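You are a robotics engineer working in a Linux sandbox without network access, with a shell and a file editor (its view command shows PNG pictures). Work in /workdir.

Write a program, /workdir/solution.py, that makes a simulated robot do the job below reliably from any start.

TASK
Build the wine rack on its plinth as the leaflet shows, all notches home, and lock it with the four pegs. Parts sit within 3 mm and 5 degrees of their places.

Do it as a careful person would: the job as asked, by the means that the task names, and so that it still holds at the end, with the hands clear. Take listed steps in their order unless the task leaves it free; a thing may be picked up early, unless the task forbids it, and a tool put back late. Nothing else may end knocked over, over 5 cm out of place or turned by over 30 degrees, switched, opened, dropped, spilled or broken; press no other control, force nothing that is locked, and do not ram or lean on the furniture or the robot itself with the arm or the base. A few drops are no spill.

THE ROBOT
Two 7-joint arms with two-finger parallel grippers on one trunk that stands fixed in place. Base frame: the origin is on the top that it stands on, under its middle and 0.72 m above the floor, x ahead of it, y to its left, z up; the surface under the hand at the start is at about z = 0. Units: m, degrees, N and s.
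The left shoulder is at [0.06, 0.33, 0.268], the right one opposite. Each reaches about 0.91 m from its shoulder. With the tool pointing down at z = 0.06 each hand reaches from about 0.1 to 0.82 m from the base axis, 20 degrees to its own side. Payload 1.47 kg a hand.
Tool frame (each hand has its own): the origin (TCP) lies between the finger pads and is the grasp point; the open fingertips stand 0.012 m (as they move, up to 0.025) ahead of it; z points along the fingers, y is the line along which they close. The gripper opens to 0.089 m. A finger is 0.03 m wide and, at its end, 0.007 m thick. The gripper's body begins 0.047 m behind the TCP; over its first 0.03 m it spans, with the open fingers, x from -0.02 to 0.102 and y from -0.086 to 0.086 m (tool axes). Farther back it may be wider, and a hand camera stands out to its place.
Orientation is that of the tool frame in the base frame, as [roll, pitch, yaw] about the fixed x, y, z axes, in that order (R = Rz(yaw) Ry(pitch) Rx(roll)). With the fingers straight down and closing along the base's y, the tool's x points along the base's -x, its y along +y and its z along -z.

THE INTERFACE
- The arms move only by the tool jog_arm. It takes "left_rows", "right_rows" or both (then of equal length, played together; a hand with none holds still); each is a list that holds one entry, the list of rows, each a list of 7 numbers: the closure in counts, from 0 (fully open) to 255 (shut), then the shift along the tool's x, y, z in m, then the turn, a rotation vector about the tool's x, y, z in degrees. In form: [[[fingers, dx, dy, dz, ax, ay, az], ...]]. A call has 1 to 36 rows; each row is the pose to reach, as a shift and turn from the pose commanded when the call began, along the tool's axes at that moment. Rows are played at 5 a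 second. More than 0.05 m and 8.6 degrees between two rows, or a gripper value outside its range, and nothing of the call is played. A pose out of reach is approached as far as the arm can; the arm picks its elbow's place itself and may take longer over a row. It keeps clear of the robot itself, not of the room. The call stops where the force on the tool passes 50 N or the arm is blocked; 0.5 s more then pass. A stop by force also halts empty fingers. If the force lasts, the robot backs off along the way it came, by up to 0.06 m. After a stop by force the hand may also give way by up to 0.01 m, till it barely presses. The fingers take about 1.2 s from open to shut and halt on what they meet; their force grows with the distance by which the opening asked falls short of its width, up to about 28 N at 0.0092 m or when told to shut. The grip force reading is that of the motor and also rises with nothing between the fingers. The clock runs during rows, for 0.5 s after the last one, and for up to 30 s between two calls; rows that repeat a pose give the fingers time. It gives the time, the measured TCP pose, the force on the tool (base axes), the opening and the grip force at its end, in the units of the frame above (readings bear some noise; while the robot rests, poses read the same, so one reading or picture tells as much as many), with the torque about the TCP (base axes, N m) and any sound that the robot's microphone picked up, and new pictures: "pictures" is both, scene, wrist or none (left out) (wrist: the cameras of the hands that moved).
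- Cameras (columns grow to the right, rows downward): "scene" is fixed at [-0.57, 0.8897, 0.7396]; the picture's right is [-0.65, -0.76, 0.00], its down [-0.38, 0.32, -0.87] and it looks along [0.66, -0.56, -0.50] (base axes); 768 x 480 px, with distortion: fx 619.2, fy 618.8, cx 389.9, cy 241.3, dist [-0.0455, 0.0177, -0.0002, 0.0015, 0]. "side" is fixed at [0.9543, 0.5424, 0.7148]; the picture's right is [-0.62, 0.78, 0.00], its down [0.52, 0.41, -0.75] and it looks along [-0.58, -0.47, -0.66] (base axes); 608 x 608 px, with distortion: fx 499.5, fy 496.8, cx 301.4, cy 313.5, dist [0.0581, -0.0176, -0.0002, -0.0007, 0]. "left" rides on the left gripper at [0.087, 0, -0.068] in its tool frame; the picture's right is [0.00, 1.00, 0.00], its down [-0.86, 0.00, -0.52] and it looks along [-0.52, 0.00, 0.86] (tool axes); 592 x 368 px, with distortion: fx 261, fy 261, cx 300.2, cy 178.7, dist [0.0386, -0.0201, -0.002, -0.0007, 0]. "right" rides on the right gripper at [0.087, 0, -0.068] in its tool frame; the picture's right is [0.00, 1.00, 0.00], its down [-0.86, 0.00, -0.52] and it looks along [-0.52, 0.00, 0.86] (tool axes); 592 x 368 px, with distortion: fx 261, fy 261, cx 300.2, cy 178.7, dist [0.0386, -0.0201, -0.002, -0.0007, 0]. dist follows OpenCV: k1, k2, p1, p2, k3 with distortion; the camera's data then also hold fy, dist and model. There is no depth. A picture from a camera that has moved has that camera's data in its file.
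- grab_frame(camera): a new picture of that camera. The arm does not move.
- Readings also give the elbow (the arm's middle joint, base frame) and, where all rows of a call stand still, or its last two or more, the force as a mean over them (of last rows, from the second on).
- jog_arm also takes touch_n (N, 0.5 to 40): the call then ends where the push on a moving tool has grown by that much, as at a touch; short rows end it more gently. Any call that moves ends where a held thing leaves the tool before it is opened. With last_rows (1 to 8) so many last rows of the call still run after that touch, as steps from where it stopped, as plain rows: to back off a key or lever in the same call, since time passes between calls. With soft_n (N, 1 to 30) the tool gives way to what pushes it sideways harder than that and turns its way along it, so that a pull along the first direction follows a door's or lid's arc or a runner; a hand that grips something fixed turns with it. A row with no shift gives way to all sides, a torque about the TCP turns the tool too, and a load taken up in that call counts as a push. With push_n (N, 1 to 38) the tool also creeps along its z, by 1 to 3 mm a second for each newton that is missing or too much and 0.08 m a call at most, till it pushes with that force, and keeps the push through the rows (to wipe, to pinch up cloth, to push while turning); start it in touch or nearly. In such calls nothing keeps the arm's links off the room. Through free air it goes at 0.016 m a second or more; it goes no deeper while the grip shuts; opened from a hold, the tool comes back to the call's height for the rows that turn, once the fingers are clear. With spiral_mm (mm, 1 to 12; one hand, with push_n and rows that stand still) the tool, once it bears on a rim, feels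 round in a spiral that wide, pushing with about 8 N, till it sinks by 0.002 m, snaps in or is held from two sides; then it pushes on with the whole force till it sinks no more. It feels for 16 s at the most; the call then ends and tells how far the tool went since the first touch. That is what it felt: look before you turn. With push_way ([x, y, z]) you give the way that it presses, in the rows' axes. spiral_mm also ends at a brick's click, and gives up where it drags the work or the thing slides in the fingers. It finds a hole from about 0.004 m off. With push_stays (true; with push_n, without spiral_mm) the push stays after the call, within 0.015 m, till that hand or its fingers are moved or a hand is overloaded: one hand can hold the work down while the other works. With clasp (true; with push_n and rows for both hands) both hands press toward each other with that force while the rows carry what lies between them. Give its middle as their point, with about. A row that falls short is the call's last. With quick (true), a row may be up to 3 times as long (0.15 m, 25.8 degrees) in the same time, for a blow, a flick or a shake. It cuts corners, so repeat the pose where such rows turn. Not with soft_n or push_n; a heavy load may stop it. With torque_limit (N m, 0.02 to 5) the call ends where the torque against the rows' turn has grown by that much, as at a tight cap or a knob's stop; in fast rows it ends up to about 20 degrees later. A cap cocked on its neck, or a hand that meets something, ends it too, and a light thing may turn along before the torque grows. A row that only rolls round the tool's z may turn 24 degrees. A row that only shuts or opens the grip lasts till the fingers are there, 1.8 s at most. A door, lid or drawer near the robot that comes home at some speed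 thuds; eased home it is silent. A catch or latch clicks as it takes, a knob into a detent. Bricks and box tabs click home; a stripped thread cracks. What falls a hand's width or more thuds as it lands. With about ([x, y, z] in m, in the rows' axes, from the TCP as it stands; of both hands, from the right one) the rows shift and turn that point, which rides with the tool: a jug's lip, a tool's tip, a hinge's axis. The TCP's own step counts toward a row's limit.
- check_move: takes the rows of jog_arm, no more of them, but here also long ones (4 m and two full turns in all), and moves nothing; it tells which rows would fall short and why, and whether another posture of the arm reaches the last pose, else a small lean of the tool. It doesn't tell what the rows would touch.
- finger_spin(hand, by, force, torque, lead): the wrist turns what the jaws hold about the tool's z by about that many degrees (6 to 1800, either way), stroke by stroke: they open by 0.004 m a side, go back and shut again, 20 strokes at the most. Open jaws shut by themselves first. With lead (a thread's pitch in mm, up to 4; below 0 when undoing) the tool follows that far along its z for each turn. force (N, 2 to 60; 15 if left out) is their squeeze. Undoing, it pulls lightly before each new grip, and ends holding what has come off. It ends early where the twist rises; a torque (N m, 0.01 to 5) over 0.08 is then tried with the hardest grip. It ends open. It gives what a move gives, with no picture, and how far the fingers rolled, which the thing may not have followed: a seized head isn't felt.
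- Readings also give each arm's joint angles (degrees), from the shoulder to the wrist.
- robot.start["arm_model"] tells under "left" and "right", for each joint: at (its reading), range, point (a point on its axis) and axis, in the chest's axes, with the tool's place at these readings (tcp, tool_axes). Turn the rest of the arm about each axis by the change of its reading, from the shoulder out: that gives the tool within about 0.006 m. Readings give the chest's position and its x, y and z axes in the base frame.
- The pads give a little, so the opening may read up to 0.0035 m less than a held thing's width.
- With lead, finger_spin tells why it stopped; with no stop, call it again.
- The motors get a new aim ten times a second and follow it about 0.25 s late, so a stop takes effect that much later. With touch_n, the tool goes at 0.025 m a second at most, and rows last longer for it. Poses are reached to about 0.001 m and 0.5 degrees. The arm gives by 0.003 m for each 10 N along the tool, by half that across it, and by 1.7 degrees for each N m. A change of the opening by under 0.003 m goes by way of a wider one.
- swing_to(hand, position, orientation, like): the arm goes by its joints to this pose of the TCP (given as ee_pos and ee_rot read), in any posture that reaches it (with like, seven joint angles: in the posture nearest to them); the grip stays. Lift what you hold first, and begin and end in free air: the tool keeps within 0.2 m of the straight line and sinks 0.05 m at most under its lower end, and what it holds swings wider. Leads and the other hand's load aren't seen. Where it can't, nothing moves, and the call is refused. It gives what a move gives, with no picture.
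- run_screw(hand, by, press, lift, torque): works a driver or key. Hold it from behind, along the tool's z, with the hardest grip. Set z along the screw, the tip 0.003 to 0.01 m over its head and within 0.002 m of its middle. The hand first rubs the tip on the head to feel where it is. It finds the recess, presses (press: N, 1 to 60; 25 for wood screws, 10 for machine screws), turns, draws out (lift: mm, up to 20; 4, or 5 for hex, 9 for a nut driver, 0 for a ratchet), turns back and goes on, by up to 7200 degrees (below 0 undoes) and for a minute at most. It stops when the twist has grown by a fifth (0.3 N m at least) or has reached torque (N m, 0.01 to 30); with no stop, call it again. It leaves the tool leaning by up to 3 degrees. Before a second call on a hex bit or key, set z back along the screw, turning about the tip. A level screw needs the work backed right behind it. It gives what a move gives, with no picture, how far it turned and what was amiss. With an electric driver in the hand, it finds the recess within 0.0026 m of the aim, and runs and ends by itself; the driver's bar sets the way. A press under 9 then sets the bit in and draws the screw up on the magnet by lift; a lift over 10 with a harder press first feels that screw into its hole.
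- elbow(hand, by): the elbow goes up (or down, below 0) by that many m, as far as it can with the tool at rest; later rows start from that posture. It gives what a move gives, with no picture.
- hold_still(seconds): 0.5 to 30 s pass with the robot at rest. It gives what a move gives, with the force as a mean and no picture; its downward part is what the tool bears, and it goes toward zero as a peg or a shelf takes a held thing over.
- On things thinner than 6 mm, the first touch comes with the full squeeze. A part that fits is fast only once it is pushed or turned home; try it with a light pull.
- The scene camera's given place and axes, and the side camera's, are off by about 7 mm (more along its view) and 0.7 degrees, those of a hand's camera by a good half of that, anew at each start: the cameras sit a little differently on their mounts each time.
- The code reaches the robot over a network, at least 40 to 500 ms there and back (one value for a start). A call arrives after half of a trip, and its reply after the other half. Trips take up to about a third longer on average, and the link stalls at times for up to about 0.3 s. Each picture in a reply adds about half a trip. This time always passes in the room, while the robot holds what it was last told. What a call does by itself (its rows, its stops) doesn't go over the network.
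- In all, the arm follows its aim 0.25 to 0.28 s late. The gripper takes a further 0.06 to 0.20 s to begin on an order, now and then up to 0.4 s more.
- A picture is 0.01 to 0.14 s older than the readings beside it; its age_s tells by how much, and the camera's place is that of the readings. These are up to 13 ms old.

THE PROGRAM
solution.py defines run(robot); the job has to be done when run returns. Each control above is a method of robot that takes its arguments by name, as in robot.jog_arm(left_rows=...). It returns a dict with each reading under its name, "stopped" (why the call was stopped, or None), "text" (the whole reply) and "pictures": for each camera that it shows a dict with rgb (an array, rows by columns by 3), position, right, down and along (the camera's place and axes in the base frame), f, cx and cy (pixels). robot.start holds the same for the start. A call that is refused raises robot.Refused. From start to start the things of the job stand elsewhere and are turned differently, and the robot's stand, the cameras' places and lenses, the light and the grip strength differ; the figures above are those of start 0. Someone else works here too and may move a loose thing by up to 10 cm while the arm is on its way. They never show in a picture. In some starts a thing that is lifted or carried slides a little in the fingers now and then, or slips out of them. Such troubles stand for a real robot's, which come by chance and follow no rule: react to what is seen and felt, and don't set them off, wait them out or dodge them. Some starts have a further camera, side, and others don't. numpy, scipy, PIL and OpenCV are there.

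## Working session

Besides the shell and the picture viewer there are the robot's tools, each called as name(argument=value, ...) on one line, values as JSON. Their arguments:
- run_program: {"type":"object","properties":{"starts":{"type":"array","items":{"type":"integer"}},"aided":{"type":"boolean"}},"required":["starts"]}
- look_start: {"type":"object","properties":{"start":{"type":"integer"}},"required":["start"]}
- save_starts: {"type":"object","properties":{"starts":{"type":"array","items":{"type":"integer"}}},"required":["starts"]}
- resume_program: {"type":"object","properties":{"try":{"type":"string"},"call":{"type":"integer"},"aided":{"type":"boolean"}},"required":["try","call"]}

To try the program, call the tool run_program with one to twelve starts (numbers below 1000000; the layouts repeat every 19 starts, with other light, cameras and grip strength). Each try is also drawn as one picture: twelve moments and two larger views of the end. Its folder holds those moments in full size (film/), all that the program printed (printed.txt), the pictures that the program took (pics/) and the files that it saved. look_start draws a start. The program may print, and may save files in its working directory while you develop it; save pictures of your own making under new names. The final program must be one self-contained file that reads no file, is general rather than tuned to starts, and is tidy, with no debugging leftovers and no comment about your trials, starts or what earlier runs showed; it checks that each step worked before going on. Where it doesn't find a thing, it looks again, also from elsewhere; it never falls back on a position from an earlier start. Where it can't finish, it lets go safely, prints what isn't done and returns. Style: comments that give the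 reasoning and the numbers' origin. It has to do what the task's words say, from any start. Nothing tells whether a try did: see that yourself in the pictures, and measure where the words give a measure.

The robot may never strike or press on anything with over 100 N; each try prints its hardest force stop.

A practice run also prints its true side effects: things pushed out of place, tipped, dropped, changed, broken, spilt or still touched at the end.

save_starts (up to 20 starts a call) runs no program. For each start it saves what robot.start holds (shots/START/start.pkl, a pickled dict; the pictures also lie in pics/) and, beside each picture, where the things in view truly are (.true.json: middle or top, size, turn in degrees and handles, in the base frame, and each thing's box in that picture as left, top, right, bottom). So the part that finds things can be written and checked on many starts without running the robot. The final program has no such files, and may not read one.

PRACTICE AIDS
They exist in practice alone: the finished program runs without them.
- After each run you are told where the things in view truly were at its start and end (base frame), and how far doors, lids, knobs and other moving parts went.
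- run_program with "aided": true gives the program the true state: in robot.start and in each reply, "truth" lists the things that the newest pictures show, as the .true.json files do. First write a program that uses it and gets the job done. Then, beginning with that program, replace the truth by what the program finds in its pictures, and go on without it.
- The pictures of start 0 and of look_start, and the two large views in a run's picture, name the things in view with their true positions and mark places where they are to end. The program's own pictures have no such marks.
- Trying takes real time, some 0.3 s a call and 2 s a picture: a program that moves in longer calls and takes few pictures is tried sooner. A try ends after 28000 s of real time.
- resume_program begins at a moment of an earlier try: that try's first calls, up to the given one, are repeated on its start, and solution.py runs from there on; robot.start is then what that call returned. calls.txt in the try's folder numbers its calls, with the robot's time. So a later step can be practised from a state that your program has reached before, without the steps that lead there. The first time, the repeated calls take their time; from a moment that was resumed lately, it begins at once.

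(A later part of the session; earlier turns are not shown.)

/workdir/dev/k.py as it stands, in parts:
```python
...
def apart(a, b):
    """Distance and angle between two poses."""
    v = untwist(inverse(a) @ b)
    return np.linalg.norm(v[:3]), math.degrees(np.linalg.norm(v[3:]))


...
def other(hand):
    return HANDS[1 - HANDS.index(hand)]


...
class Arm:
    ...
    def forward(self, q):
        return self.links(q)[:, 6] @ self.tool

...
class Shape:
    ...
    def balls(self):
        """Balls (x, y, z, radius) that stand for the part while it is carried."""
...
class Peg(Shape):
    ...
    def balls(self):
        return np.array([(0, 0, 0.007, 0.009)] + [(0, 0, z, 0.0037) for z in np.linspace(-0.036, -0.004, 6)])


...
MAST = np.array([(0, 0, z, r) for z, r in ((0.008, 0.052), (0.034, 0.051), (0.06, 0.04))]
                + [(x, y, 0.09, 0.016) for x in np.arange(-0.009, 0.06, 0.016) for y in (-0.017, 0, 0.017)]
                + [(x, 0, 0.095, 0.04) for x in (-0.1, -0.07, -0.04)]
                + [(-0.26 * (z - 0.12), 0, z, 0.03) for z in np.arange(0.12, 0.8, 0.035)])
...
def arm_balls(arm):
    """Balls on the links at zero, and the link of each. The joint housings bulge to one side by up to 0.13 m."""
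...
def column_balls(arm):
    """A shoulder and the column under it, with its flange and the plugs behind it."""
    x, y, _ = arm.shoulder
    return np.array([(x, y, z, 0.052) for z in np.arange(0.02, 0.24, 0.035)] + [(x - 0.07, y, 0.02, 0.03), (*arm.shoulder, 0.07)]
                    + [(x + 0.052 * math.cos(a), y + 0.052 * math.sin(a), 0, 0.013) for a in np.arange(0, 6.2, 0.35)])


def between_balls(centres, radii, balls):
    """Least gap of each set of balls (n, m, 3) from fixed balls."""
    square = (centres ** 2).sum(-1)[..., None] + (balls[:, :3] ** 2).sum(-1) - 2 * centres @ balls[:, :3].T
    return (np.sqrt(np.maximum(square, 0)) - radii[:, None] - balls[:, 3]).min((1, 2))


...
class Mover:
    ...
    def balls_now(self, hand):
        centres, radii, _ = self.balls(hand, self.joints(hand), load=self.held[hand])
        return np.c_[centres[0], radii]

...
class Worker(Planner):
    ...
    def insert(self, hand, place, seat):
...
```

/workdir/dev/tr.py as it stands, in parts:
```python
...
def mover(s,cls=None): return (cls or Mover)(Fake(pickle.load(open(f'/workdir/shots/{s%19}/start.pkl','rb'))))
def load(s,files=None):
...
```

```bash
cd /workdir && cat dev/x_common.py dev/x_build.py dev/sim_plan.py dev/log.sh dev/vw.py dev/sub.py dev/build.sh
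```

```text
import pickle,time,os,traceback
def desc(T):
    e=Rotation.from_matrix(T[:3,:3]).as_euler('xyz',degrees=True); return '(%.1f %.1f %.1f | %.2f %.2f %.2f)'%(*T[:3,3]*1000,*e)
LOG=open('log.txt','w',buffering=1)
def fmt(x):
    if isinstance(x,np.ndarray): return desc(x) if x.shape==(4,4) else np.array2string(x,precision=4,suppress_small=True)
    if isinstance(x,(float,np.floating)): return '%.3f'%x
    if isinstance(x,(tuple,list)): return '['+' '.join(fmt(a) for a in x)+']'
    return str(x)
class Counted:
    def __init__(s,r,n=0):
        s.r=r; s.n=n; s.Refused=r.Refused; s.start=dict(r.start)
    def __getattr__(s,name):
        if name.startswith('__'): raise AttributeError(name)
        f=getattr(s.r,name)
        def call(**kw):
            s.n+=1; return f(**kw)
        return call
def note(self,*w): LOG.write('%6.1f #%d %s\n'%(self.last['clock'],self.robot.n,' '.join(fmt(x) for x in w)))
Watcher.note=note
_trouble=Trouble.__init__
def _tinit(self,*a): LOG.write('       TROUBLE %s\n'%a); _trouble(self,*a)
Trouble.__init__=_tinit
os.makedirs('views',exist_ok=True)
_look=Watcher.look
def look(self,hand):
    v=_look(self,hand); v.n=self.robot.n; v.hand=hand
    d={k:x for k,x in v.__dict__.items() if k not in('camera','smooth','_cells','free')}; d['free']=cv2.imencode('.png',v.free)[1]
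    c=v.camera; d['cam']=(c.error,c.table,c.mount); d['bodies']=[(b.shape.name,b.pose) for b in self.bodies if b.shape.colour]
    d['last']={k:x for k,x in self.last.items() if k not in('pictures','text','arm_model')}
    d['held']={h:x and (self.bodies.index(x[0]),x[1]) for h,x in self.held.items()}
    pickle.dump(d,open('views/%03d.pkl'%v.n,'wb')); return v
Watcher.look=look
SHAPES={s.name:s for s in list(KIT)+[BENCH]}
class _P(pickle.Pickler):
    def __init__(s,f): super().__init__(f); s.objs=[]
    def persistent_id(s,o):
        if isinstance(o,Shape): return ('s',o.name)
        if isinstance(o,Place): return ('p',o.number)
        if isinstance(o,(Body,Camera)):
            if not any(o is x for x in s.objs): s.objs.append(o)
            return (type(o).__name__,[o is x for x in s.objs].index(True))
class _U(pickle.Unpickler):
    def __init__(s,f): super().__init__(f); s.objs={}
    def persistent_load(s,p):
        if p[0]=='s': return SHAPES[p[1]]
        if p[0]=='p': return PLACES[p[1]]
        c=globals()[p[0]]; return s.objs.setdefault(p[1],c.__new__(c))
SKIP=('robot','arms','arm_balls','fixed','views','last')
def checkpoint(w):
    os.makedirs('cp',exist_ok=True)
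    d={k:x for k,x in w.__dict__.items() if k not in SKIP}; d['last']={k:x for k,x in w.last.items() if k not in('pictures','arm_model')}
    with open('cp/%03d.pkl'%w.robot.n,'wb') as f:
        p=_P(f); p.dump(d); i=0
        while i<len(p.objs): p.dump(p.objs[i].__dict__); i+=1
    w.note('== checkpoint',len(w.built),'cpu',round(time.process_time()))
def restore(w,path):
    with open(path,'rb') as f:
        u=_U(f); d=u.load(); i=0
        while i<len(u.objs): x=u.load(); u.objs[i].__dict__.update(x); i+=1
    w.__dict__.update(d); w.views=[]; return w
def begin(robot,resume):
    if resume:
        r=Counted(robot,resume[1]); r.start=dict(pickle.load(open('/workdir/runs/%s/start.pkl'%resume[0],'rb')))
    else: r=Counted(robot)
    pickle.dump({k:x for k,x in r.start.items() if k!='pictures'},open('start.pkl','wb'))
    w=Builder(r)
    if resume: restore(w,'/workdir/runs/%s/cp/%03d.pkl'%tuple(resume))
    else: w.survey()
    return w
RESUME=None
_advance=Builder.advance
def advance(self):
    checkpoint(self); return _advance(self)
Builder.advance=advance
def run(robot):
    w=begin(robot,RESUME)
    try: w.build()
    except Trouble as e: print('GAVE UP',e)
    checkpoint(w)
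    print(len(w.built),w.last['clock'],round(time.process_time()))
# dry run of the whole job with perfect execution: planning and routes only
import sys,time; sys.path.insert(0,'/workdir/dev')
from tr import *
from tr import _P
class Dry(Builder):
    def setq(s,h,q):
        s.last[h+'_joint angles']=list(q); T=s.arms[h].forward(q)[0]
        s.last[h+'_ee_pos']=T[:3,3]; s.last[h+'_ee_rot']=Rotation.from_matrix(T[:3,:3]).as_euler('xyz',degrees=True)
    def slide(s,h,way,**k): s.setq(h,s.arms[h].posture(shift(*way)@s.tool(h),s.joints(h)))
    def follow(s,h,way): s.setq(h,way[-1])
    def take(s,p):
        s.last[p.hand+'_finger_gap']=p.grip.gap; s.go(p.hand,p.approach[0],then=[*p.approach,*p.lift]); s.setq(p.hand,p.lift[-1]); s.last[p.hand+'_finger_gap']=0.014
        s.held[p.hand]=p.body,inverse(p.grip.after); s.out.append('%s%s%.0f'%({PANEL:'P',RAIL:'R',RUNNER:'U',BAR:'B',PEG:'g'}[p.body.shape],p.hand[0],p.grip.cost))
    def drop(s,h,put):
        (abs(s.joints(h)-put.postures[0]).max()<1 or s.go(h,put.postures[0],then=put.postures)); s.setq(h,put.postures[-1]); s.last[h+'_finger_gap']=put.gap; b=s.held[h][0]; s.held[h]=None; return b
    def fit_in(s,h,place,put):
        s.go(h,put.postures[0],then=put.postures); b=s.held[h][0]; e=(b.shape.high[0]-0.02)*(b.shape is not PEG)
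        ok=s.stand_by(h,apply(put.target,[(-e,0,place.entry+0.02),(e,0,place.entry+0.02)]),s.tool(h)[:3,1],put.postures)
        if ok:
            eye=apply(s.tool(other(h))@s.cameras[other(h)].mount,np.zeros(3)); d=eye-put.target[:3,3]; s.out[-1]+='/%.0f,%.0f'%(np.linalg.norm(d)*100,math.degrees(math.acos(abs(unit(d)@s.tool(h)[:3,1]))))
        else: s.out[-1]+='/BLIND'
        b=s.drop(h,put); b.base,b.on_base=s.plinth,place.slot; s.built[place.number]=b
    def set_down(s,h,where,put):
        b=s.drop(h,put); b.pose=where; s.out[-1]+='>(%.2f,%.2f)'%tuple(b.middle[:2])
def dry(s):
    w=mover(s,Dry); w.robot.n=0; return restore(w,'/tmp/dry%d.pkl'%s)
def save(w,path):
    d={k:x for k,x in w.__dict__.items() if k not in SKIP}; d['last']={k:x for k,x in w.last.items() if k not in('pictures','arm_model')}
    with open(path,'wb') as f:
        p=_P(f); p.dump(d); i=0
        while i<len(p.objs): p.dump(p.objs[i].__dict__); i+=1
for s in map(int,sys.argv[1:] if __name__=='__main__' else []):
    w=mover(s,Dry); w.last=dict(w.last); w.bodies=lay(s); w.bench=w.all(BENCH)[0]; w.out=[]; t=time.process_time(); fails=0
    for h in HANDS: w.cameras[h]=cp('011_start3',51).cameras[h]
    for h in HANDS: w.setq(h,np.array([0,-20,0,110,0,90,0.]))
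    while len(w.built)<18 and fails<3 and len(w.out)<40:
        t1=time.process_time()
        if not fails: save(w,'/tmp/dry%d.pkl'%s)
        try: w.advance(); fails=0; w.shunned=[]
        except Trouble as e: w.out.append('[%s]'%e); fails+=1
        if time.process_time()-t1>8: w.out.append('{%.0fs}'%(time.process_time()-t1))
    print(s,len(w.built),'%.0fs'%(time.process_time()-t),' '.join(w.out),flush=True)
#!/bin/bash
# log.sh run [from-call] : log without the survey
awk -v n=${2:-0} '{c=$2; sub("#","",c)} /found/ && !on {next} /checkpoint/ {on=1} c+0>=n || /TROUBLE/' /workdir/runs/$1/log.txt | cut -c1-${3:-200}
import sys; sys.path.insert(0,'dev')
from tr import *
def views(run,ns,out='/workdir/v/a.png',cols=2,sc=1):
    vs=loadrun('runs/'+run,ns); ims=[]
    for v in vs:
        im=cv2.resize(v.rgb[...,::-1].copy(),None,fx=sc,fy=sc); cv2.putText(im,'#%d %s'%(v.n,v.hand),(4,14),0,0.5,(0,255,255),1); ims.append(im)
    return ims
if __name__=='__main__':
    ims=[]
    for run,lo,hi in (('018_start13',182,189),('018_start17',245,253),('018_start5',301,302)):
        ns=[n for n in pic_files('runs/'+run) if lo<=n<=hi]; ims+=views(run,sorted(ns))
    sheet(ims,3)
def sub(f,a,b):
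    f='/workdir/src/'+f if not f.startswith('dev') else '/workdir/'+f
    s=open(f).read(); assert s.count(a)==1,(f,a,s.count(a)); open(f,'w').write(s.replace(a,b))
def between(f,a,b,new):
    f='/workdir/src/'+f if not f.startswith('dev') else '/workdir/'+f
    s=open(f).read(); assert s.count(a)==1,(f,a,s.count(a)); i=s.index(a); j=s.index(b,i+1) if b else len(s); open(f,'w').write(s[:i]+new+s[j:])
#!/bin/bash
# build.sh extra.py -> solution.py = src/*.py + extra ; dev/k.py = src only
cd /workdir; cat src/[0-8]*.py > dev/k.py; cat dev/k.py "$@" > solution.py
```

```bash
cd /workdir && for s in 13 15 17; do echo "== $s"; grep -B6 -A1 "slipped" runs/018_start$s/log.txt | cut -c1-170; done; cat dev/x_exp.py; python3 -c "import mujoco" ; ls runs | tr '\n' ' ' | cut -c1-1500
```

```text
== 13
 350.3 #177   down None (1.1 -0.4 -0.4 | 0.09 -0.01 0.21) [-0.2  0.1 -0.5]
 352.2 #178   shut 0.014 28.200 (1.1 -0.3 -0.6 | 0.19 -0.01 0.21) [ 0.1 -0.4  0.8]
 353.7 #179   lift None 0.014 [-0.4  0.6 -1.1] -0.010
 359.5 #180   lift None 0.014 [ 0.2  0.6 -1.5] -0.000
 359.5 #180 == checkpoint 4 cpu 39
 359.5 #180 fit right side panel (148.0 0.0 45.0 | 0.00 0.00 -90.00) [  42.792     0.8599    0.      122.1219    0.1476   56.9425 -137.9155]
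       TROUBLE the side panel at (0.396, -0.180, 0.309) slipped out of the right hand
 364.5 #182 == checkpoint 4 cpu 39
== 15
 328.9 #172 take right rail at (0.350, 0.240, 0.027) 1.579 (0.0 0.0 30.1 | 180.00 0.00 180.00) 0.030
 341.9 #178   measure rail 0.822 104 0.727 (-0.1 0.3 -0.0 | 0.13 -0.16 0.01)
 343.4 #180   measure rail 0.825 192 0.747 (0.1 0.1 0.1 | 0.10 0.03 -0.01)
 347.3 #182   down None (-0.5 -0.5 -0.1 | 0.21 0.03 -0.28) [0.  0.3 0.4]
 349.0 #183   shut 0.014 27.900 (-0.6 -0.6 0.0 | 0.21 0.03 -0.28) [ 0.5 -0.7 -0.1]
 350.3 #184   lift None 0.014 [ 0.3  0.1 -0.5] 0.030
       TROUBLE the rail at (0.350, 0.239, 0.075) slipped out of the right hand
 352.8 #185 == checkpoint 3 cpu 56
== 17
 428.9 #232 take right rail at (0.350, 0.139, 0.028) 1.579 (0.0 0.0 30.1 | 180.00 0.00 0.00) 0.030
 442.4 #238   measure rail 0.789 104 0.637 (-0.4 0.4 0.1 | 0.11 -0.00 -0.07)
 443.8 #240   measure rail 0.785 196 0.617 (0.2 0.2 0.2 | 0.21 -0.11 0.01)
 447.7 #242   down None (0.1 -0.2 -0.2 | -0.22 -0.16 -0.08) [-1.2 -0.3  0.2]
 449.4 #243   shut 0.014 28.300 (0.1 -0.2 -0.6 | -0.02 -0.36 0.21) [ 0.  -0.2 -0.2]
 450.6 #244   lift None 0.014 [-0.2  0.3 -0.8] -0.000
       TROUBLE the rail at (0.350, 0.139, 0.093) slipped out of the right hand
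 453.9 #245 == checkpoint 6 cpu 53
def run(robot):
    r=Counted(robot); w=Builder(r); s=int(os.path.basename(os.getcwd()).split('start')[1]); rng=np.random.default_rng(s)
    w.bodies=[Body(SHAPES[n],T) for n,T in pickle.load(open(f'/workdir/dev/lay/{s%19}.pkl','rb'))]; w.bench=w.all(BENCH)[0]
    w.bodies.append(Body(Shape("unseen", None, [], [(-2, 2, -2, 2, -1, 0.15)]), np.eye(4)))
    rec=[]; sw=robot.swing_to
    class R2:
        Refused=robot.Refused; n=0
        def __getattr__(s_,k): return getattr(robot,k)
        def swing_to(s_,**kw):
            h=kw['hand']; a=w.joints(h); t=w.last['clock']; o=w.joints(other(h))
            try: rep=sw(**kw)
            except robot.Refused as e:
                rec.append((h,a,np.array(kw['like']),None,0,str(e),o)); raise
            rec.append((h,a,np.array(kw['like']),np.array(rep[h+'_joint angles']),rep['clock']-t,rep['stopped'],o)); return rep
    w.robot=R2()
    while len(rec)<170:
        h=HANDS[rng.integers(2)]
        eye=np.array([rng.uniform(0.2,0.7),rng.uniform(-0.3,0.3)+0.2*np.sign(w.arms[h].shoulder[1]),rng.uniform(0.25,0.5)])
        T=shift(*eye)@turn(Z,rng.uniform(0,360))@turn(Y,rng.choice([0,20,40,60,85]))@turn(Z,rng.choice([0,90,180,270]))@DOWN
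        qs=w.arms[h].postures(T)
        if not len(qs): continue
        q=qs[rng.integers(len(qs))]
        if w.clearance(h,q)[0]<0.035: continue
        try: w.go(h,q)
        except Trouble as e: pass
    pickle.dump(rec,open('rec.pkl','wb'))
002_start0 003_start0 004_start0 005_start0 005_start18 006_start0 006_start1 006_start2 006_start3 006_start4 006_start5 006_start6 006_start7 006_start8 006_start9 008_start0 008_start1 008_start2 008_start3 008_start4 008_start5 008_start6 008_start7 008_start8 008_start9 009_start10 009_start11 009_start12 009_start13 009_start14 009_start15 009_start16 009_start17 009_start18 010_start0 010_start7 011_start1 011_start3 011_start4 011_start7 011_start8 012_start3 013_start4 014_start4 015_start0 015_start11 015_start2 015_start3 015_start4 015_start6 015_start7 015_start8 016_start8 017_start4 018_start1 018_start12 018_start13 018_start14 018_start15 018_start16 018_start17 018_start18 018_start3 018_start4 018_start5 018_start9 019_start1 019_start12 019_start14 019_start16 019_start7 019_start9 
```

```bash
cd /workdir && cat dev/tr.py | head -170; cat dev/slides.py; python3 dev/slides.py 018
```

```text
# dev: truth bodies and logs
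import json,glob,pickle,sys,numpy as np
sys.path.insert(0,'/workdir/dev')
import k
from k import *
SH={'dark top bar':BAR,'notched runner':RUNNER,'rack plinth':PLINTH,'scalloped rail':RAIL,'side panel':PANEL}
def things(s):
    seen={}
    for f in glob.glob(f'/workdir/shots/{s%19}/pics/*.true.json'):
        for t in json.load(open(f))['things']: seen[(t['name'],tuple(t['centre']))]=t
    return list(seen.values())
def truth(s):
    tr=things(s); out=[]
    for t in tr:
        if t['name'] in SH:
            sh=SH[t['name']]; c=t['centre']; out.append(Body(sh,flat(c[0],c[1],c[2]-t['size'][2]/2,t['yaw'])))
    p=np.array([t['centre'] for t in tr if t['name']=='side panel']).mean(0); famB=[t['yaw'] for t in tr if t['name']=='side panel'][0]!=0
    T=flat(p[0],p[1],0,180*famB)@shift(-0.469,0.365,0)
    out+=[Body(BENCH,T@flat(0.336,-0.05,0,-90)),Body(LEAFLET,T@flat(0.526,0.3335,0,-90)),Body(BLOCK,T@flat(0.213,-0.05,0,90)),
      Body(HOLDERS[0],T@flat(0.329,0.34,0,0)),Body(HOLDERS[1],T@flat(0.279,-0.365,0,0)),Body(HOLDERS[2],T@flat(0.469,-0.365,0,90))]
    return out
class Fake:
    Refused=RuntimeError
    def __init__(s,start): s.start=start
def mover(s,cls=None): return (cls or Mover)(Fake(pickle.load(open(f'/workdir/shots/{s%19}/start.pkl','rb'))))
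def load(s,files=None):
    m=mover(s); cams={h:Camera() for h in HANDS}; views=[]
    for f in files or [f'/workdir/runs/006_start{s}/log.pkl']:
      for l in pickle.load(open(f,'rb')):
        h,r,p=l[:3]; m.last=r; n=len(m.arm_balls[h][1])
        v=View(p,cams[h],m.tool(h),m.gap(h),np.vstack([m.fixed,m.balls_now(other(h)),m.balls_now(h)[:n-6]])); v.hand=h; v.tag=l[3] if len(l)>3 else ''; v.rgb=p['rgb']; views.append(v)
    for h in HANDS:
        vs=[v for v in views if v.hand==h]
        if vs: cams[h].learn_table(vs)
    return m,cams,views
def show(v,bodies,sc=2,allb=None,mask=True):
    im=cv2.resize(v.rgb[...,::-1] if hasattr(v,'rgb') else (v.smooth>>8).astype(np.uint8)[...,::-1],None,fx=sc,fy=sc,interpolation=cv2.INTER_CUBIC)
    if mask:
        cs=cv2.findContours(cv2.resize(v.clear,None,fx=sc,fy=sc,interpolation=0),cv2.RETR_LIST,cv2.CHAIN_APPROX_NONE)[0]; cv2.drawContours(im,cs,-1,(255,100,0),1)
    for b in bodies:
        o=Outline(v,b,allb or bodies)
        if len(o.marks)<1: continue
        o.measure(3); w,sure=o.wanted(np.zeros(12),0.7)
        for p,s_ in zip(v.project(o.marks[:,:3],b.pose)[0],sure):
            cv2.circle(im,tuple(int(x) for x in ((p+0.5)*sc-0.5)*16),12 if sc<3 else 20,(0,255,0) if s_>0.5 else (255,0,255),-1,cv2.LINE_AA,4)
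    return im
def sheet(ims,cols,out='/workdir/v/a.png'):
    h=max(i.shape[0] for i in ims); w=max(i.shape[1] for i in ims)
    ims=[cv2.copyMakeBorder(i,0,h-i.shape[0],0,w-i.shape[1],0) for i in ims]
    while len(ims)%cols: ims.append(ims[0]*0)
    cv2.imwrite(out,np.vstack([np.hstack(ims[k:k+cols]) for k in range(0,len(ims),cols)]))
def desc(T):
    e=Rotation.from_matrix(T[:3,:3]).as_euler('xyz',degrees=True); return '(%.1f %.1f %.1f | %.2f %.2f %.2f)'%(*T[:3,3]*1000,*e)
def orth(v,T,ur,vr,s=4,grid=10,gain=1.0,gam=1.0):
    U,V=np.meshgrid(np.arange(ur[0],ur[1],1/s),np.arange(vr[1],vr[0],-1/s))
    q=v.project(np.stack([U,V,0*U],-1)/1000,T)[0].astype(np.float32)
    im=cv2.remap((v.rgb if hasattr(v,'rgb') else (v.smooth>>8).astype(np.uint8))[...,::-1].copy(),q[...,0],q[...,1],cv2.INTER_CUBIC)
    im=np.clip(255*(im/255.*gain)**gam,0,255).astype(np.uint8); ov=im.copy()
    for a in range(int(np.ceil(ur[0]/grid))*grid,ur[1],grid):
        x=int(round((a-ur[0])*s));cv2.line(ov,(x,0),(x,9999),(255,255,0),1);cv2.putText(im,str(a),(x+2,10),0,0.35,(255,255,255),1)
    for a in range(int(np.ceil(vr[0]/grid))*grid,vr[1],grid):
        y=int(round((vr[1]-a)*s));cv2.line(ov,(0,y),(9999,y),(255,255,0),1);cv2.putText(im,str(a),(2,y-2),0,0.35,(255,255,255),1)
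    return cv2.addWeighted(im,0.8,ov,0.2,0)
def load0():
    m,cams,views=load(0,['runs/006_start0/log.pkl','runs/003_start0/log.pkl','runs/004_start0/log.pkl']); B=truth(0)
    P,E=pickle.load(open('/workdir/dev/fit0.pkl','rb'))
    for b,(n,T) in zip(B,P): b.pose=T
    for h in HANDS: cams[h].error=E[h]
    return m,cams,views,B
def edge_errors(pairs,shapes,far=0.3):
    # pairs: (view, bodies)
    acc={}
    for v,B in pairs:
        for b in B:
            if b.shape not in shapes: continue
            o=Outline(v,b,B)
            if len(o.marks)<4: continue
            o.measure(3); w,sure=o.wanted(np.zeros(12),1.5)
            for mk,r,wi,si in zip(o.marks,o.rows,w,sure):
                if np.linalg.norm(apply(b.pose,mk[:3])-v.eye)>far or si<0.4: continue
                p=mk[:3].copy(); d=mk[3:6]; sg=np.where(p<0,-1,1); sg[2]=1
                p=p*sg; d=d*sg; ax=np.argmax(abs(d))
                key=(b.shape.name,'xyz'[ax] if abs(d[ax])>0.999 else 'o',*[(int(round(p[i]*1e3)) if i!=ax else -1) if abs(d[ax])>0.999 else int(round(p[i]*100))*10 for i in range(3)])
                acc.setdefault(key,[]).append(np.r_[r[:3]*sg/1000,wi])
    for key in sorted(acc):
        A=np.array(acc[key])
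        if len(A)<12: continue
        N=A[:,:3].T@A[:,:3]+np.eye(3)*0.02*len(A); x=np.linalg.solve(N,A[:,:3].T@A[:,3])
        print(key,len(A),x.round(2),'rms %.2f'%np.std(A[:,3]-A[:,:3]@x))
SHAPES={s.name:s for s in list(KIT)+[BENCH]}
def lay(s): return [Body(SHAPES[n],T) for n,T in pickle.load(open(f'/workdir/dev/lay/{s%19}.pkl','rb'))]
import functools,os
@functools.lru_cache
def pic_files(d):
    ns=sorted(int(os.path.basename(f)[:-4]) for f in glob.glob(d+'/views/*.pkl'))
    fs=sorted((f for f in glob.glob(d+'/pics/*.png') if not os.path.basename(f).startswith('000')),key=lambda f:int(os.path.basename(f).split('_')[0]))
    return dict(zip(ns[::-1],fs[::-1]))
def loadview(d,n,cams=None):
    import os
    x=pickle.load(open(f'{d}/views/{n:03d}.pkl','rb')); v=View.__new__(View); v.__dict__.update({k:y for k,y in x.items() if k!='clear'})
    f=pic_files(d)[n]; v.rgb=cv2.imread(f)[...,::-1].copy()
    v.smooth=cv2.GaussianBlur(v.rgb.astype(np.uint16)*256,(0,0),0.7); v._cells=None
    v.free=cv2.imdecode(x['free'],0) if 'free' in x else 255*np.unpackbits(x['clear'])[:v.rgb.shape[0]*v.rgb.shape[1]].reshape(v.rgb.shape[:2])
    if cams is not None and v.hand in cams: v.camera=cams[v.hand]
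    else:
        v.camera=Camera(); v.camera.error,v.camera.table,m=x['cam']; v.camera.given=[m]; v.camera.known=True
        if cams is not None: cams[v.hand]=v.camera
    v.B=[Body(SHAPES[n_],T) for n_,T in x['bodies']]
    return v
def loadrun(d,ns=None):
    cams={}; ns=ns or sorted(pic_files(d))
    return [loadview(d,n,cams) for n in ns[::-1]][::-1]
def crop(v,p,half=40,sc=4,bodies=(),allb=None):
    im=show(v,bodies,sc,allb,mask=False); c=v.project(np.array([p]))[0][0]*sc
    im=cv2.getRectSubPix(im,(2*half*sc,2*half*sc),tuple(map(float,c))); cv2.putText(im,'#%s'%getattr(v,'n',''),(4,14),0,0.5,(0,255,255),1); return im

def top(B,S=260,x0=-0.15,y0=0.85,W=1.7,H=1.25):
    im=np.full((int(H*S),int(W*S),3),255,np.uint8)
    px=lambda p:np.c_[(y0-p[:,1])*S,(H+x0-p[:,0])*S]
    col={'yellow':(40,190,230),'red':(40,60,200),'brown':(40,60,90),'grey':(150,150,150),'white':(230,210,190),'table':(215,230,240)}
    for b in sorted(B,key=lambda b:(b.shape is not BENCH,b.shape.colour!='grey',b.shape is not PLINTH,b.shape is PEG)):
        for i,c in enumerate(apply(b.pose,box_corners(b.shape.boxes))):
            cc=col[b.shape.colour] if b.shape is not PEG else (255,0,0)
            if b.shape is BENCH and i: cc=(120,200,120)
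            if b.shape is BENCH and i==3: continue
            cv2.fillConvexPoly(im,cv2.convexHull((px(c)*16).astype(np.int32)),cc,cv2.LINE_AA,4)
    for y in (.33,-.33):
        c=tuple(px(np.array([[.06,y]]))[0].astype(int).tolist()); cv2.circle(im,c,int(.055*S),(0,0,0),-1); cv2.circle(im,c,int(.71*S),(0,0,0),1)
    cv2.circle(im,tuple(px(np.array([[0,0.]]))[0].astype(int).tolist()),int(.06*S),(0,0,0),-1)
    return im

class _P(pickle.Pickler):
    def __init__(s,f): super().__init__(f); s.objs=[]
    def persistent_id(s,o):
        if isinstance(o,Shape): return ('s',o.name)
        if isinstance(o,Place): return ('p',o.number)
        if isinstance(o,(Body,Camera)):
            if not any(o is x for x in s.objs): s.objs.append(o)
            return (type(o).__name__,[o is x for x in s.objs].index(True))
class _U(pickle.Unpickler):
    def __init__(s,f): super().__init__(f); s.objs={}
    def persistent_load(s,p):
        if p[0]=='s': return SHAPES[p[1]]
        if p[0]=='p': return PLACES[p[1]]
        c=globals()[p[0]]; return s.objs.setdefault(p[1],c.__new__(c))
SKIP=('robot','arms','arm_balls','fixed','views','last')
def checkpoint(w):
    os.makedirs('cp',exist_ok=True)
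    d={k:x for k,x in w.__dict__.items() if k not in SKIP}; d['last']={k:x for k,x in w.last.items() if k not in('pictures','arm_model')}
    with open('cp/%03d.pkl'%w.robot.n,'wb') as f:
        p=_P(f); p.dump(d); i=0
        while i<len(p.objs): p.dump(p.objs[i].__dict__); i+=1
    w.note('== checkpoint',len(w.built),'cpu',round(time.process_time()))
def restore(w,path):
    with open(path,'rb') as f:
        u=_U(f); d=u.load(); i=0
        while i<len(u.objs): x=u.load(); u.objs[i].__dict__.update(x); i+=1
    w.__dict__.update(d); w.views=[]; return w

def cp(d,n,cls=None):
    w=(cls or Builder)(Fake(pickle.load(open(f'/workdir/runs/{d}/start.pkl','rb')))); w.robot.n=n
    return restore(w,f'/workdir/runs/{d}/cp/{n:03d}.pkl')
import re,sys,glob,numpy as np
from scipy.spatial.transform import Rotation as R
def T(s):
    v=[float(x) for x in s.replace('|',' ').split()]; t=np.eye(4); t[:3,3]=v[:3]; t[:3,:3]=R.from_euler('xyz',v[3:],degrees=True).as_matrix(); return t
for d in sorted(glob.glob('runs/%s_start*'%sys.argv[1])):
    out=[]; name=''
    for l in open(d+'/log.txt'):
        if ' fit ' in l: name=l.split()[4]+l.split()[1]
        if 'in hand' in l and '(' in l:
            a,b=[T(x) for x in re.findall(r'\(([^)]*)\)',l)]; e=b[:3,3]-a[:3,3]; r=np.degrees(R.from_matrix(b[:3,:3]@a[:3,:3].T).as_rotvec())
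            if abs(e).max()>2.2 or abs(r).max()>1.5: out.append('%s(%.1f %.1f %.1f|%.1f %.1f %.1f)'%(name,*e,*r))
        if 'slipped' in l: out.append('SLIP')
    print(d[5:],' '.join(out))
018_start1 peg#442(-0.8 0.1 0.9|-0.0 -1.9 -0.0) peg#579(-0.8 0.3 -0.2|-0.1 2.2 -0.1)
018_start12 peg#449(0.6 0.2 -2.4|-0.1 -2.7 0.2)
018_start13 runner#85(1.0 -0.0 3.7|0.2 0.0 0.0) runner#108(-1.3 -0.1 2.3|0.1 -3.2 -0.0) SLIP
018_start14 peg#465(1.5 0.4 -2.4|-0.2 -2.7 0.3) peg#543(-0.1 0.3 -0.8|-0.2 -3.2 0.1)
018_start15 SLIP rail#288(0.2 0.7 9.0|-0.7 0.2 -0.2) side#343(1.3 0.6 6.4|-0.2 0.5 0.0) peg#501(0.8 0.3 -1.1|-0.1 -2.3 0.1)
018_start16 peg#463(-1.2 0.1 0.8|-0.1 -3.3 -0.1)
018_start17 SLIP rail#289(-0.7 0.3 4.7|-0.3 0.2 -0.1) side#337(0.0 -0.3 6.8|0.3 0.0 0.0)
018_start18 peg#466(-1.7 0.3 0.7|-0.1 -5.9 -0.0) peg#466(-2.4 0.0 1.2|0.0 4.4 -0.0) peg#499(-1.9 -0.1 0.0|0.0 8.8 -0.1) peg#499(0.3 0.1 -1.2|-0.1 3.4 -0.1) peg#556(0.0 -0.1 -0.7|0.0 2.0 0.0) peg#682(-2.1 0.5 0.6|-0.3 -2.1 -0.3)
018_start3 side#270(0.2 -0.3 2.5|0.1 0.1 0.1) side#307(-0.9 0.7 4.1|-0.3 -0.5 0.1) rail#331(0.1 -0.4 7.3|0.6 0.3 0.0) top#380(0.2 -0.2 7.4|0.4 -0.5 0.1) peg#433(0.7 0.4 -1.4|-0.2 -4.9 0.1) peg#463(0.4 0.2 0.8|-0.1 -1.5 0.1) peg#493(0.7 0.3 -0.6|-0.2 -4.6 0.2)
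018_start4 SLIP
018_start5 side#171(0.5 -0.1 6.0|0.2 0.1 0.0) side#196(0.4 -0.8 3.3|0.5 0.1 -0.0) side#271(1.3 -0.2 11.4|0.1 0.1 -0.0)
018_start9 side#162(2.3 0.4 -1.0|0.0 -0.1 0.0) peg#413(0.0 0.2 -0.2|-0.1 -3.5 -0.0) peg#470(1.0 0.3 -0.7|-0.1 -2.8 0.1)
```

```bash
cd /workdir && cat > /tmp/sw.py <<'E'
import sys; sys.path.insert(0,'/workdir/dev')
from tr import *
np.set_printoptions(precision=0,suppress=True,linewidth=200)
R=[]
for d in sorted(glob.glob('runs/019_*')):
    R+=[(d[-7:],)+r for r in pickle.load(open(d+'/rec.pkl','rb'))]
print(len(R))
for d,h,a,b,c,t,st,o in R:
    if c is not None and (abs(c-b).max()>25 or st): print(d,h[0],a,b,c,'%.1f'%t,st)
print()
for d,h,a,b,c,t,st,o in R:
    if c is None and min(a[5],b[5])>15: print(d,h[0],a,b,st[:60])
ok=[r for r in R if r[4] is not None and min(r[2][5],r[3][5])>15]
print(len(ok),np.percentile([abs(r[4]-r[3]).max() for r in ok],[50,90,99,100]))
E
python3 /tmp/sw.py; grep -n "stopped\|refused" runs/018_start18/log.txt | cut -c1-260 | head -20
```

```text
1022
_start1 l [-18.  -8.  -2. 122. -53.  32.  25.] [-36.  21.  -0. 134. -49. -67.  19.] [-104.   70.   92.  145.   -2.  -32.  -70.] 3.1 None
_start1 r [  10.   -6.   -2.  102. -120.  -84.   87.] [  2.   3.  -1. 120. -54. -69.  85.] [ 40. -23. -23. 127. 123.  45. -92.] 5.7 None
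_start1 r [ 26.  13.   7.  78. -32.  37. -65.] [ -3.  25.   5.  79. -67. -29.  19.] [ -32.   37.   61.   62. -166.  -11.   92.] 4.0 None
start12 r [ 13. -15.  -0. 123.  14.  28. -87.] [ 32. -10.   0. 145.  28. -43. -20.] [128. -49. -69. 136.  43. -72. -74.] 3.0 None
start14 r [ 59. -19. -31. 134. -15.  27. -87.] [ 27.   5.   0. 142.   1. -52.  -1.] [  94.   65. -103.  136.  -28.  -68.   82.] 4.1 None
start14 r [  12.  -39.   -1.  117.    3.   82. -100.] [-11. -40.  -0. 132. -58.  22.   2.] [ -84.  -44.   34.  107. -125.  -39.   92.] 4.7 None
start14 l [ 29. -20.  -1. 132.  22.  22. -78.] [  12.    7.    0.  138.   45.  -58. -114.] [-96. -58.  78. 146.  -9. -37. -27.] 3.5 None
start16 r [  0. -29.   1. 128.  22.  36. 156.] [  2. -16.   0. 144.  41. -40. 149.] [ 46. -21. -36. 141.  49. -49. 131.] 2.6 None
_start7 r [-36. -38.  -1. 123.  12.  85.  -5.] [-65. -63.  -0. 130.  41. 103. 110.] [ -47.  -34.   -5.  112. -146.  -88.  -67.] 5.2 None
_start7 r [ 23.  -8.  -1. 115. -40.  30. -61.] [   6.   -4.    0.  139.  -87.  -80. -135.] [ -73.   66.  111.  129. -160.  -26.  -80.] 3.8 None
_start7 l [  6.   3.   4. 109. -16.  24. -16.] [ 28.  26.   0. 107. -30. -42.  21.] [ 76.  57. -81.  99. -31. -63.  79.] 2.8 None
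_start9 r [ 58. -12.   5. 137.  77. -62. -53.] [ 38.   3.   2. 133.  -5. -72. -10.] [-35.  36.  95. 133.  -3. -70. -51.] 3.0 None

start16 r [-64. -33.  -0. 151.  53.  68. -23.] [-150.  -60.   -0.  149.   66.  170.   66.] it found no way there; nothing moved
start16 r [-107.  -47.    0.  150.   60.  119.   22.] [-150.  -60.   -0.  149.   66.  170.   66.] it found no way there; nothing moved
start16 r [-124.  -53.   -2.  150.   63.  141.   46.] [-150.  -60.   -0.  149.   66.  170.   66.] it found no way there; nothing moved
start16 r [-136.  -57.   -2.  150.   64.  154.   57.] [-150.  -60.   -0.  149.   66.  170.   66.] it found no way there; nothing moved
_start7 r [-10. -25.   0.  75.   0. 130. -58.] [-22. -16.   0.  96. -57.  48.  20.] it found no way there; nothing moved
_start7 r [  8. -21. -15.  84. -38.  94. -13.] [-22. -16.   0.  96. -57.  48.  20.] it found no way there; nothing moved
_start7 r [ -9. -20.  -0. 110.  -0.  90. -31.] [ 29.  36.   0.  67.   7. 162. -84.] it found no way there; nothing moved
_start7 r [ 10.   8.   0.  89.   3. 126. -57.] [ 29.  36.   0.  67.   7. 162. -84.] it found no way there; nothing moved
_start7 r [ 20.  22.  -1.  78.   5. 144. -70.] [ 29.  36.   0.  67.   7. 162. -84.] it found no way there; nothing moved
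_start7 r [ 25.  28.  -1.  73.   6. 153. -77.] [ 29.  36.   0.  67.   7. 162. -84.] it found no way there; nothing moved
870 [  2.   6.  16. 191.]
204: 519.0 #283   refused [  3.6092  14.3749   0.125  135.6502 -53.3864 -28.6336  27.509 ] [  0.9315  29.9998   0.     147.3094 -77.6984 -82.558    2.6495]
290:       TROUBLE the left arm's swing stopped: stopped (left hand): the arm was blocked (forearm on something outside); the commanded pose is now the measured one
359:       TROUBLE the left arm's swing stopped: stopped (left hand): the arm was blocked (forearm on something outside); the commanded pose is now the measured one
398:       TROUBLE the left arm's swing stopped: stopped (left hand): the arm was blocked (forearm on something outside); the commanded pose is now the measured one
399:       TROUBLE the left arm's swing stopped: stopped (left hand): the arm was blocked (forearm on something outside); the commanded pose is now the measured one
401:       TROUBLE the left arm's swing stopped: stopped (left hand): the arm was blocked (forearm on something outside); the commanded pose is now the measured one
443:1059.9 #560   refused [ 28.7198  -3.0637   0.05   118.6128 -13.7959  20.5506   9.3408] [ 27.6397  13.8727   0.     127.2257 -27.7918 -48.7988  17.1815]
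473:1143.3 #606   press stopped in row 15 (right hand): the force on the tool changed by as much as was asked; the commanded pose now lies on the row's line, as far along as the tool got (0.4 1.5 0.6 | 0.00 0.00 0.04) 0.000 [-0.5  0.1  1.5] 0.2679] | chest axe
486:1179.3 #628   refused [ 30.3 -30.    0.   45.   -0.1 130.   99.8] [-12.8031 -10.9088   0.      80.1619  20.5935 130.2122 -23.2751]
487:1181.8 #630   refused [  8.7484 -20.4544   0.      62.581   10.2468 130.1061  38.2624] [-12.8031 -10.9088   0.      80.1619  20.5935 130.2122 -23.2751]
488:1181.8 #631   refused [  8.7484 -20.4544   0.      62.581   10.2468 130.1061  38.2624] [ -2.0273 -15.6816   0.      71.3714  15.4202 130.1591   7.4936]
489:1181.8 #632   refused [  8.7484 -20.4544   0.      62.581   10.2468 130.1061  38.2624] [  3.3605 -18.068    0.      66.9762  12.8335 130.1326  22.878 ]
490:1183.7 #634   refused [  6.0545 -19.2612   0.      64.7786  11.5401 130.1193  30.5702] [  3.3605 -18.068    0.      66.9762  12.8335 130.1326  22.878 ]
491:       TROUBLE the right arm's swing was refused: it found no way there; nothing moved
525:1282.3 #685   refused [ 28.3805   0.1874   0.     101.8899 -25.7694  39.3565  29.388 ] [-12.8187   8.8332  -0.     130.0398 -66.7184 -61.716   37.5348]
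526:1282.3 #686   refused [ 28.3805   0.1874   0.     101.8899 -25.7694  39.3565  29.388 ] [  2.631    5.591    0.     119.4836 -51.3625 -23.8138  34.4797]
527:       TROUBLE the left arm's swing stopped: stopped (left hand): the force on the tool passed its limit at 56 N (the readings are from after the stop); the commanded pose is now the measured one
```

```bash
cd /workdir && cat > /tmp/sw2.py <<'E'
import sys; sys.path.insert(0,'/workdir/dev')
from tr import *
np.set_printoptions(precision=0,suppress=True,linewidth=200)
rows=[]
for d in sorted(glob.glob('runs/019_*')):
    s=int(d.split('start')[1]); w=mover(s); w.last=dict(w.last)
    for h,a,b,c,t,st,o in pickle.load(open(d+'/rec.pkl','rb')):
        w.last[other(h)+'_joint angles']=o
        way=np.linspace(a,b,12); C,R,n=w.balls(h,way); link=w.arm_balls[h][1]
        outer=np.r_[link>=2,np.ones(len(R)-n,bool)]
        mast=between_balls(C[:,outer],R[outer],MAST).min(); mast0=between_balls(C[:,~outer],R[~outer],MAST).min()
        col=between_balls(C[:,outer],R[outer],column_balls(w.arms[h])).min()
        oth=between_balls(C,R,w.balls_now(other(h))).min()
        own=min((np.linalg.norm(C[:,n:]-C[:,i,None],axis=-1)-R[n:]-R[i]).min() for i in np.flatnonzero(link<=1))
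        fore=min((np.linalg.norm(C[:,n:]-C[:,i,None],axis=-1)-R[n:]-R[i]).min() for i in np.flatnonzero((link>=2)&(link<=4)))
        tools=w.arms[h].forward(way); turned=sum(apart(s_,t_)[1] for s_,t_ in zip(tools,tools[1:]))
        kind='ref' if c is None else 'off' if abs(c-b).max()>25 else 'ok'
        rows.append((kind,a,b,np.array([mast,mast0,col,oth,own,fore])*1000,turned,c))
pickle.dump(rows,open('/tmp/sw.pkl','wb'))
for k,a,b,g,t,c in rows:
    if k!='ok' and min(a[5],b[5])>15: print(k,a,b,g,round(t))
ok=np.array([r[3] for r in rows if r[0]=='ok']); print(np.percentile(ok,[0,0.5,1,2,5,10],axis=0))
print(w.arms['left'].limits.T)
ok=[r for r in rows if r[0]=='ok']
print(np.sort([r[2][5] for r in ok])[-15:],np.sort([r[2][0] for r in ok])[:10], sum(r[1][5]*r[2][5]<0 for r in ok),sum(r[1][5]*r[2][5]<0 for r in rows if r[0]=='off'),sum(r[1][5]*r[2][5]<0 for r in rows if r[0]=='ref'))
E
python3 /tmp/sw2.py
```

```text
off [  12.  -39.   -1.  117.    3.   82. -100.] [-11. -40.  -0. 132. -58.  22.   2.] [213. 229. 120. 349. 258.  41.] 101
ref [-64. -33.  -0. 151.  53.  68. -23.] [-150.  -60.   -0.  149.   66.  170.   66.] [105. 158.  75. 128.  68.  -5.] 102
ref [-107.  -47.    0.  150.   60.  119.   22.] [-150.  -60.   -0.  149.   66.  170.   66.] [109. 158.  75. 128.  68.  -5.] 43
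ref [-124.  -53.   -2.  150.   63.  141.   46.] [-150.  -60.   -0.  149.   66.  170.   66.] [145. 163.  75. 128.  68.  -5.] 20
ref [-136.  -57.   -2.  150.   64.  154.   57.] [-150.  -60.   -0.  149.   66.  170.   66.] [187. 175.  75. 128.  68.  -5.] 10
ref [-10. -25.   0.  75.   0. 130. -58.] [-22. -16.   0.  96. -57.  48.  20.] [240. 242. 120. 316. 230.  43.] 106
ref [  8. -21. -15.  84. -38.  94. -13.] [-22. -16.   0.  96. -57.  48.  20.] [249. 246. 120. 370. 361.  49.] 43
off [-36. -38.  -1. 123.  12.  85.  -5.] [-65. -63.  -0. 130.  41. 103. 110.] [ 42. 108. 120. 280. 173.  41.] 132
ref [ -9. -20.  -0. 110.  -0.  90. -31.] [ 29.  36.   0.  67.   7. 162. -84.] [251. 246. 120. 275. 152.   7.] 122
ref [ 10.   8.   0.  89.   3. 126. -57.] [ 29.  36.   0.  67.   7. 162. -84.] [293. 246. 120. 273. 152.   7.] 59
ref [ 20.  22.  -1.  78.   5. 144. -70.] [ 29.  36.   0.  67.   7. 162. -84.] [293. 246. 120. 272. 152.   7.] 29
ref [ 25.  28.  -1.  73.   6. 153. -77.] [ 29.  36.   0.  67.   7. 162. -84.] [293. 246. 120. 273. 152.   7.] 15
[[ 38. 113.  38.  52.  48. -10.]
 [ 52. 130.  57.  61.  65.  10.]
 [ 74. 147.  65.  66.  79.  21.]
 [ 93. 160.  77.  71.  86.  28.]
 [136. 174. 107.  92. 118.  34.]
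 [158. 184. 120. 119. 145.  41.]]
[[-175. -116. -175.   -3. -175.  -95. -175.]
 [ 175.  118.  175.  181.  175.  178.  175.]]
[148. 149. 151. 151. 152. 152. 153. 153. 154. 155. 156. 156. 157. 160. 160.] [-140. -129. -121. -110. -109.  -88.  -88.  -78.  -76.  -69.] 80 8 0
```

```bash
cd /workdir && grep -n "take\|TROUBLE\|down" runs/018_start15/log.txt | tail -22 | cut -c1-220; grep -n "take\|TROUBLE\|down" runs/018_start9/log.txt | tail -14 | cut -c1-260; tail -20 runs/018_start12/log.txt | cut -c1-220; grep -n "reach" runs/018_start15/calls.txt | head -3 | cut -c1-600
```

```text
394: 965.1 #534   down out of reach (1.6 0.1 -16.7 | 0.00 0.23 0.28) [-0.2 -0.4 -0.5]
395:       TROUBLE the fingers did not get to the peg at (0.192, -0.289, 0.006): out of reach
402: 985.4 #544 take right peg at (0.590, -0.036, 0.007) 3.623 (-2.7 -23.3 8.7 | -177.31 70.71 -94.00) 0.034
405:1006.5 #553   down None (0.8 -0.9 -0.3 | 0.39 0.04 -0.20) [-0.1  0.  -0.4]
423:1045.4 #575 take left peg at (0.193, -0.289, 0.006) 2.908 (-2.7 -20.7 8.2 | 173.00 -83.98 89.52) 0.034
426:1071.2 #586   down out of reach (-0.7 1.1 -14.9 | -0.10 0.06 0.18) [-0.2  0.4  0.1]
427:       TROUBLE the fingers did not get to the peg at (0.193, -0.288, 0.005): out of reach
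433:1092.0 #596 take left peg at (0.193, -0.288, 0.007) 3.623 (-3.1 -23.3 7.7 | 2.87 -81.46 -100.36) 0.034
436:1110.6 #604   down out of reach (-0.6 0.7 -9.6 | 0.07 -0.25 -0.08) [ 0.1  0.3 -0.6]
437:       TROUBLE the fingers did not get to the peg at (0.193, -0.288, 0.006): out of reach
443:1132.8 #614 take left peg at (0.193, -0.289, 0.007) 2.908 (-2.8 -20.7 8.4 | -173.00 83.47 -90.61) 0.034
446:1154.5 #622   down out of reach (0.7 0.7 -17.9 | -0.20 -0.31 0.35) [-0.2 -0.6  0.5]
447:       TROUBLE the fingers did not get to the peg at (0.193, -0.289, 0.006): out of reach
453:1176.6 #631 take left peg at (0.193, -0.289, 0.005) 2.101 (-0.2 -22.6 5.5 | -0.00 -70.66 -90.50) 0.034
456:1194.8 #640   down out of reach (0.1 -0.1 -14.8 | 0.34 -0.04 -0.08) [-0.3  0.4 -0.3]
457:       TROUBLE the fingers did not get to the peg at (0.193, -0.288, 0.005): out of reach
463:1216.0 #649 take left peg at (0.193, -0.289, 0.006) 2.101 (-0.2 -22.6 5.6 | 0.00 70.90 89.49) 0.034
466:1234.0 #658   down out of reach (0.8 1.9 -13.0 | -0.15 -0.06 -0.11) [ 0.1 -0.2  0.4]
467:       TROUBLE the fingers did not get to the peg at (0.193, -0.290, 0.006): out of reach
473:1255.6 #668 take left peg at (0.193, -0.289, 0.006) 3.623 (-3.1 -23.3 8.2 | -4.56 82.70 77.91) 0.034
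476:1271.0 #676   down out of reach (0.4 0.8 -8.9 | 0.18 -0.04 0.18) [-0.1  0.6  0.5]
477:       TROUBLE the fingers did not get to the peg at (0.193, -0.290, 0.006): out of reach
331: 839.0 #410   down None (0.5 1.1 -0.7 | 0.10 -0.07 0.05) [-0.3 -0.3 -0.5]
349: 877.4 #430 take left peg at (0.658, 0.296, 0.007) 0.077 (0.0 -18.5 7.8 | 180.00 84.40 -89.95) 0.034
352: 891.5 #437   down None (0.5 -0.1 -0.6 | 0.20 -0.20 -0.08) [ 0.8 -0.7 -0.2]
370: 926.8 #457 take left peg at (0.570, 0.293, 0.007) 0.792 (0.0 -21.6 3.3 | -0.00 84.56 90.13) 0.034
373: 946.5 #467   down None (-0.1 0.4 1.3 | -0.06 0.30 -0.25) [ 0.8 -1.5 -0.3]
391: 981.4 #487 take left peg at (0.722, 0.056, 0.007) 10.707 (-2.9 -25.1 12.7 | 3.33 -81.84 -99.75) 0.027
394: 997.2 #494   down stopped in row 4 (left hand): the force on the tool changed by as much as was asked; the commanded pose now lies on the row's line, as far along as the tool got (-0.0 0.1 -10.0 | -0.21 -0.34 -0.12) [ 0.2 -0.3 -0.7]
395:       TROUBLE the fingers did not get to the peg at (0.723, 0.055, 0.006): stopped in row 4 (left hand): the force on the tool changed by as much as was asked; the commanded pose now lies on the row's line, as far along as the tool got
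400:1011.4 #502 take left peg at (0.722, 0.055, 0.007) 15.768 (-2.0 -20.5 12.9 | 126.01 -60.01 142.93) 0.027
403:1030.0 #508   down None (-1.4 0.1 0.5 | -0.14 -0.13 0.05) [ 0.9  1.2 -1.4]
408:1036.7 #511 set down left peg (563.6 -10.1 10.9 | -82.47 4.80 -89.37)
409:1048.1 #515   down (0.4 1.6 -0.2 | -0.22 0.01 -0.17) [ 0.  -0.5  0.5] [0.03 0.01 0.05] None
412:1052.4 #518 take right peg at (0.552, -0.010, 0.007) 0.077 (-18.4 -0.0 8.5 | 180.00 -82.40 0.01) 0.034
415:1068.8 #526   down None (-1.0 0.6 0.2 | -0.19 0.38 0.24) [-0.1  0.2  0.3]
 845.4 #520 fit left peg (-148.0 -65.1 311.0 | 0.00 0.00 -120.00) [-22.5428  41.0953  -0.      83.6165  73.5416 145.8852  57.1963]
 845.4 #521   refused [-21.5  33.3   1.7  77.7  67.  136.3  63. ] [-22.5428  41.0953  -0.      83.6165  73.5416 145.8852  57.1963]
       TROUBLE the left arm's swing was refused: it found no way there; nothing moved
 845.4 #521 == checkpoint 16 cpu 97
 845.4 #521 fit left peg (-148.0 -65.1 311.0 | 0.00 0.00 -120.00) [-22.5428  41.0953  -0.      83.6165  73.5416 145.8852  57.1963]
 845.4 #522   refused [-21.5  33.3   1.7  77.7  67.  136.3  63. ] [-22.5428  41.0953  -0.      83.6165  73.5416 145.8852  57.1963]
       TROUBLE the left arm's swing was refused: it found no way there; nothing moved
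 845.4 #522 == checkpoint 16 cpu 98
 845.4 #522 fit left peg (-148.0 -65.1 311.0 | 0.00 0.00 -120.00) [-22.5428  41.0953  -0.      83.6165  73.5416 145.8852  57.1963]
 845.4 #523   refused [-21.5  33.3   1.7  77.7  67.  136.3  63. ] [-22.5428  41.0953  -0.      83.6165  73.5416 145.8852  57.1963]
       TROUBLE the left arm's swing was refused: it found no way there; nothing moved
 845.4 #523 == checkpoint 16 cpu 98
 845.4 #523 fit left peg (-148.0 -65.1 311.0 | 0.00 0.00 -120.00) [-22.5428  41.0953  -0.      83.6165  73.5416 145.8852  57.1963]
 845.4 #524   refused [-21.5  33.3   1.7  77.7  67.  136.3  63. ] [-22.5428  41.0953  -0.      83.6165  73.5416 145.8852  57.1963]
       TROUBLE the left arm's swing was refused: it found no way there; nothing moved
 845.4 #524 == checkpoint 16 cpu 98
 845.4 #524 fit left peg (-148.0 -65.1 311.0 | 0.00 0.00 -120.00) [-22.5428  41.0953  -0.      83.6165  73.5416 145.8852  57.1963]
 845.4 #525   refused [-21.5  33.3   1.7  77.7  67.  136.3  63. ] [-22.5428  41.0953  -0.      83.6165  73.5416 145.8852  57.1963]
       TROUBLE the left arm's swing was refused: it found no way there; nothing moved
 845.4 #525 == checkpoint 16 cpu 98
```

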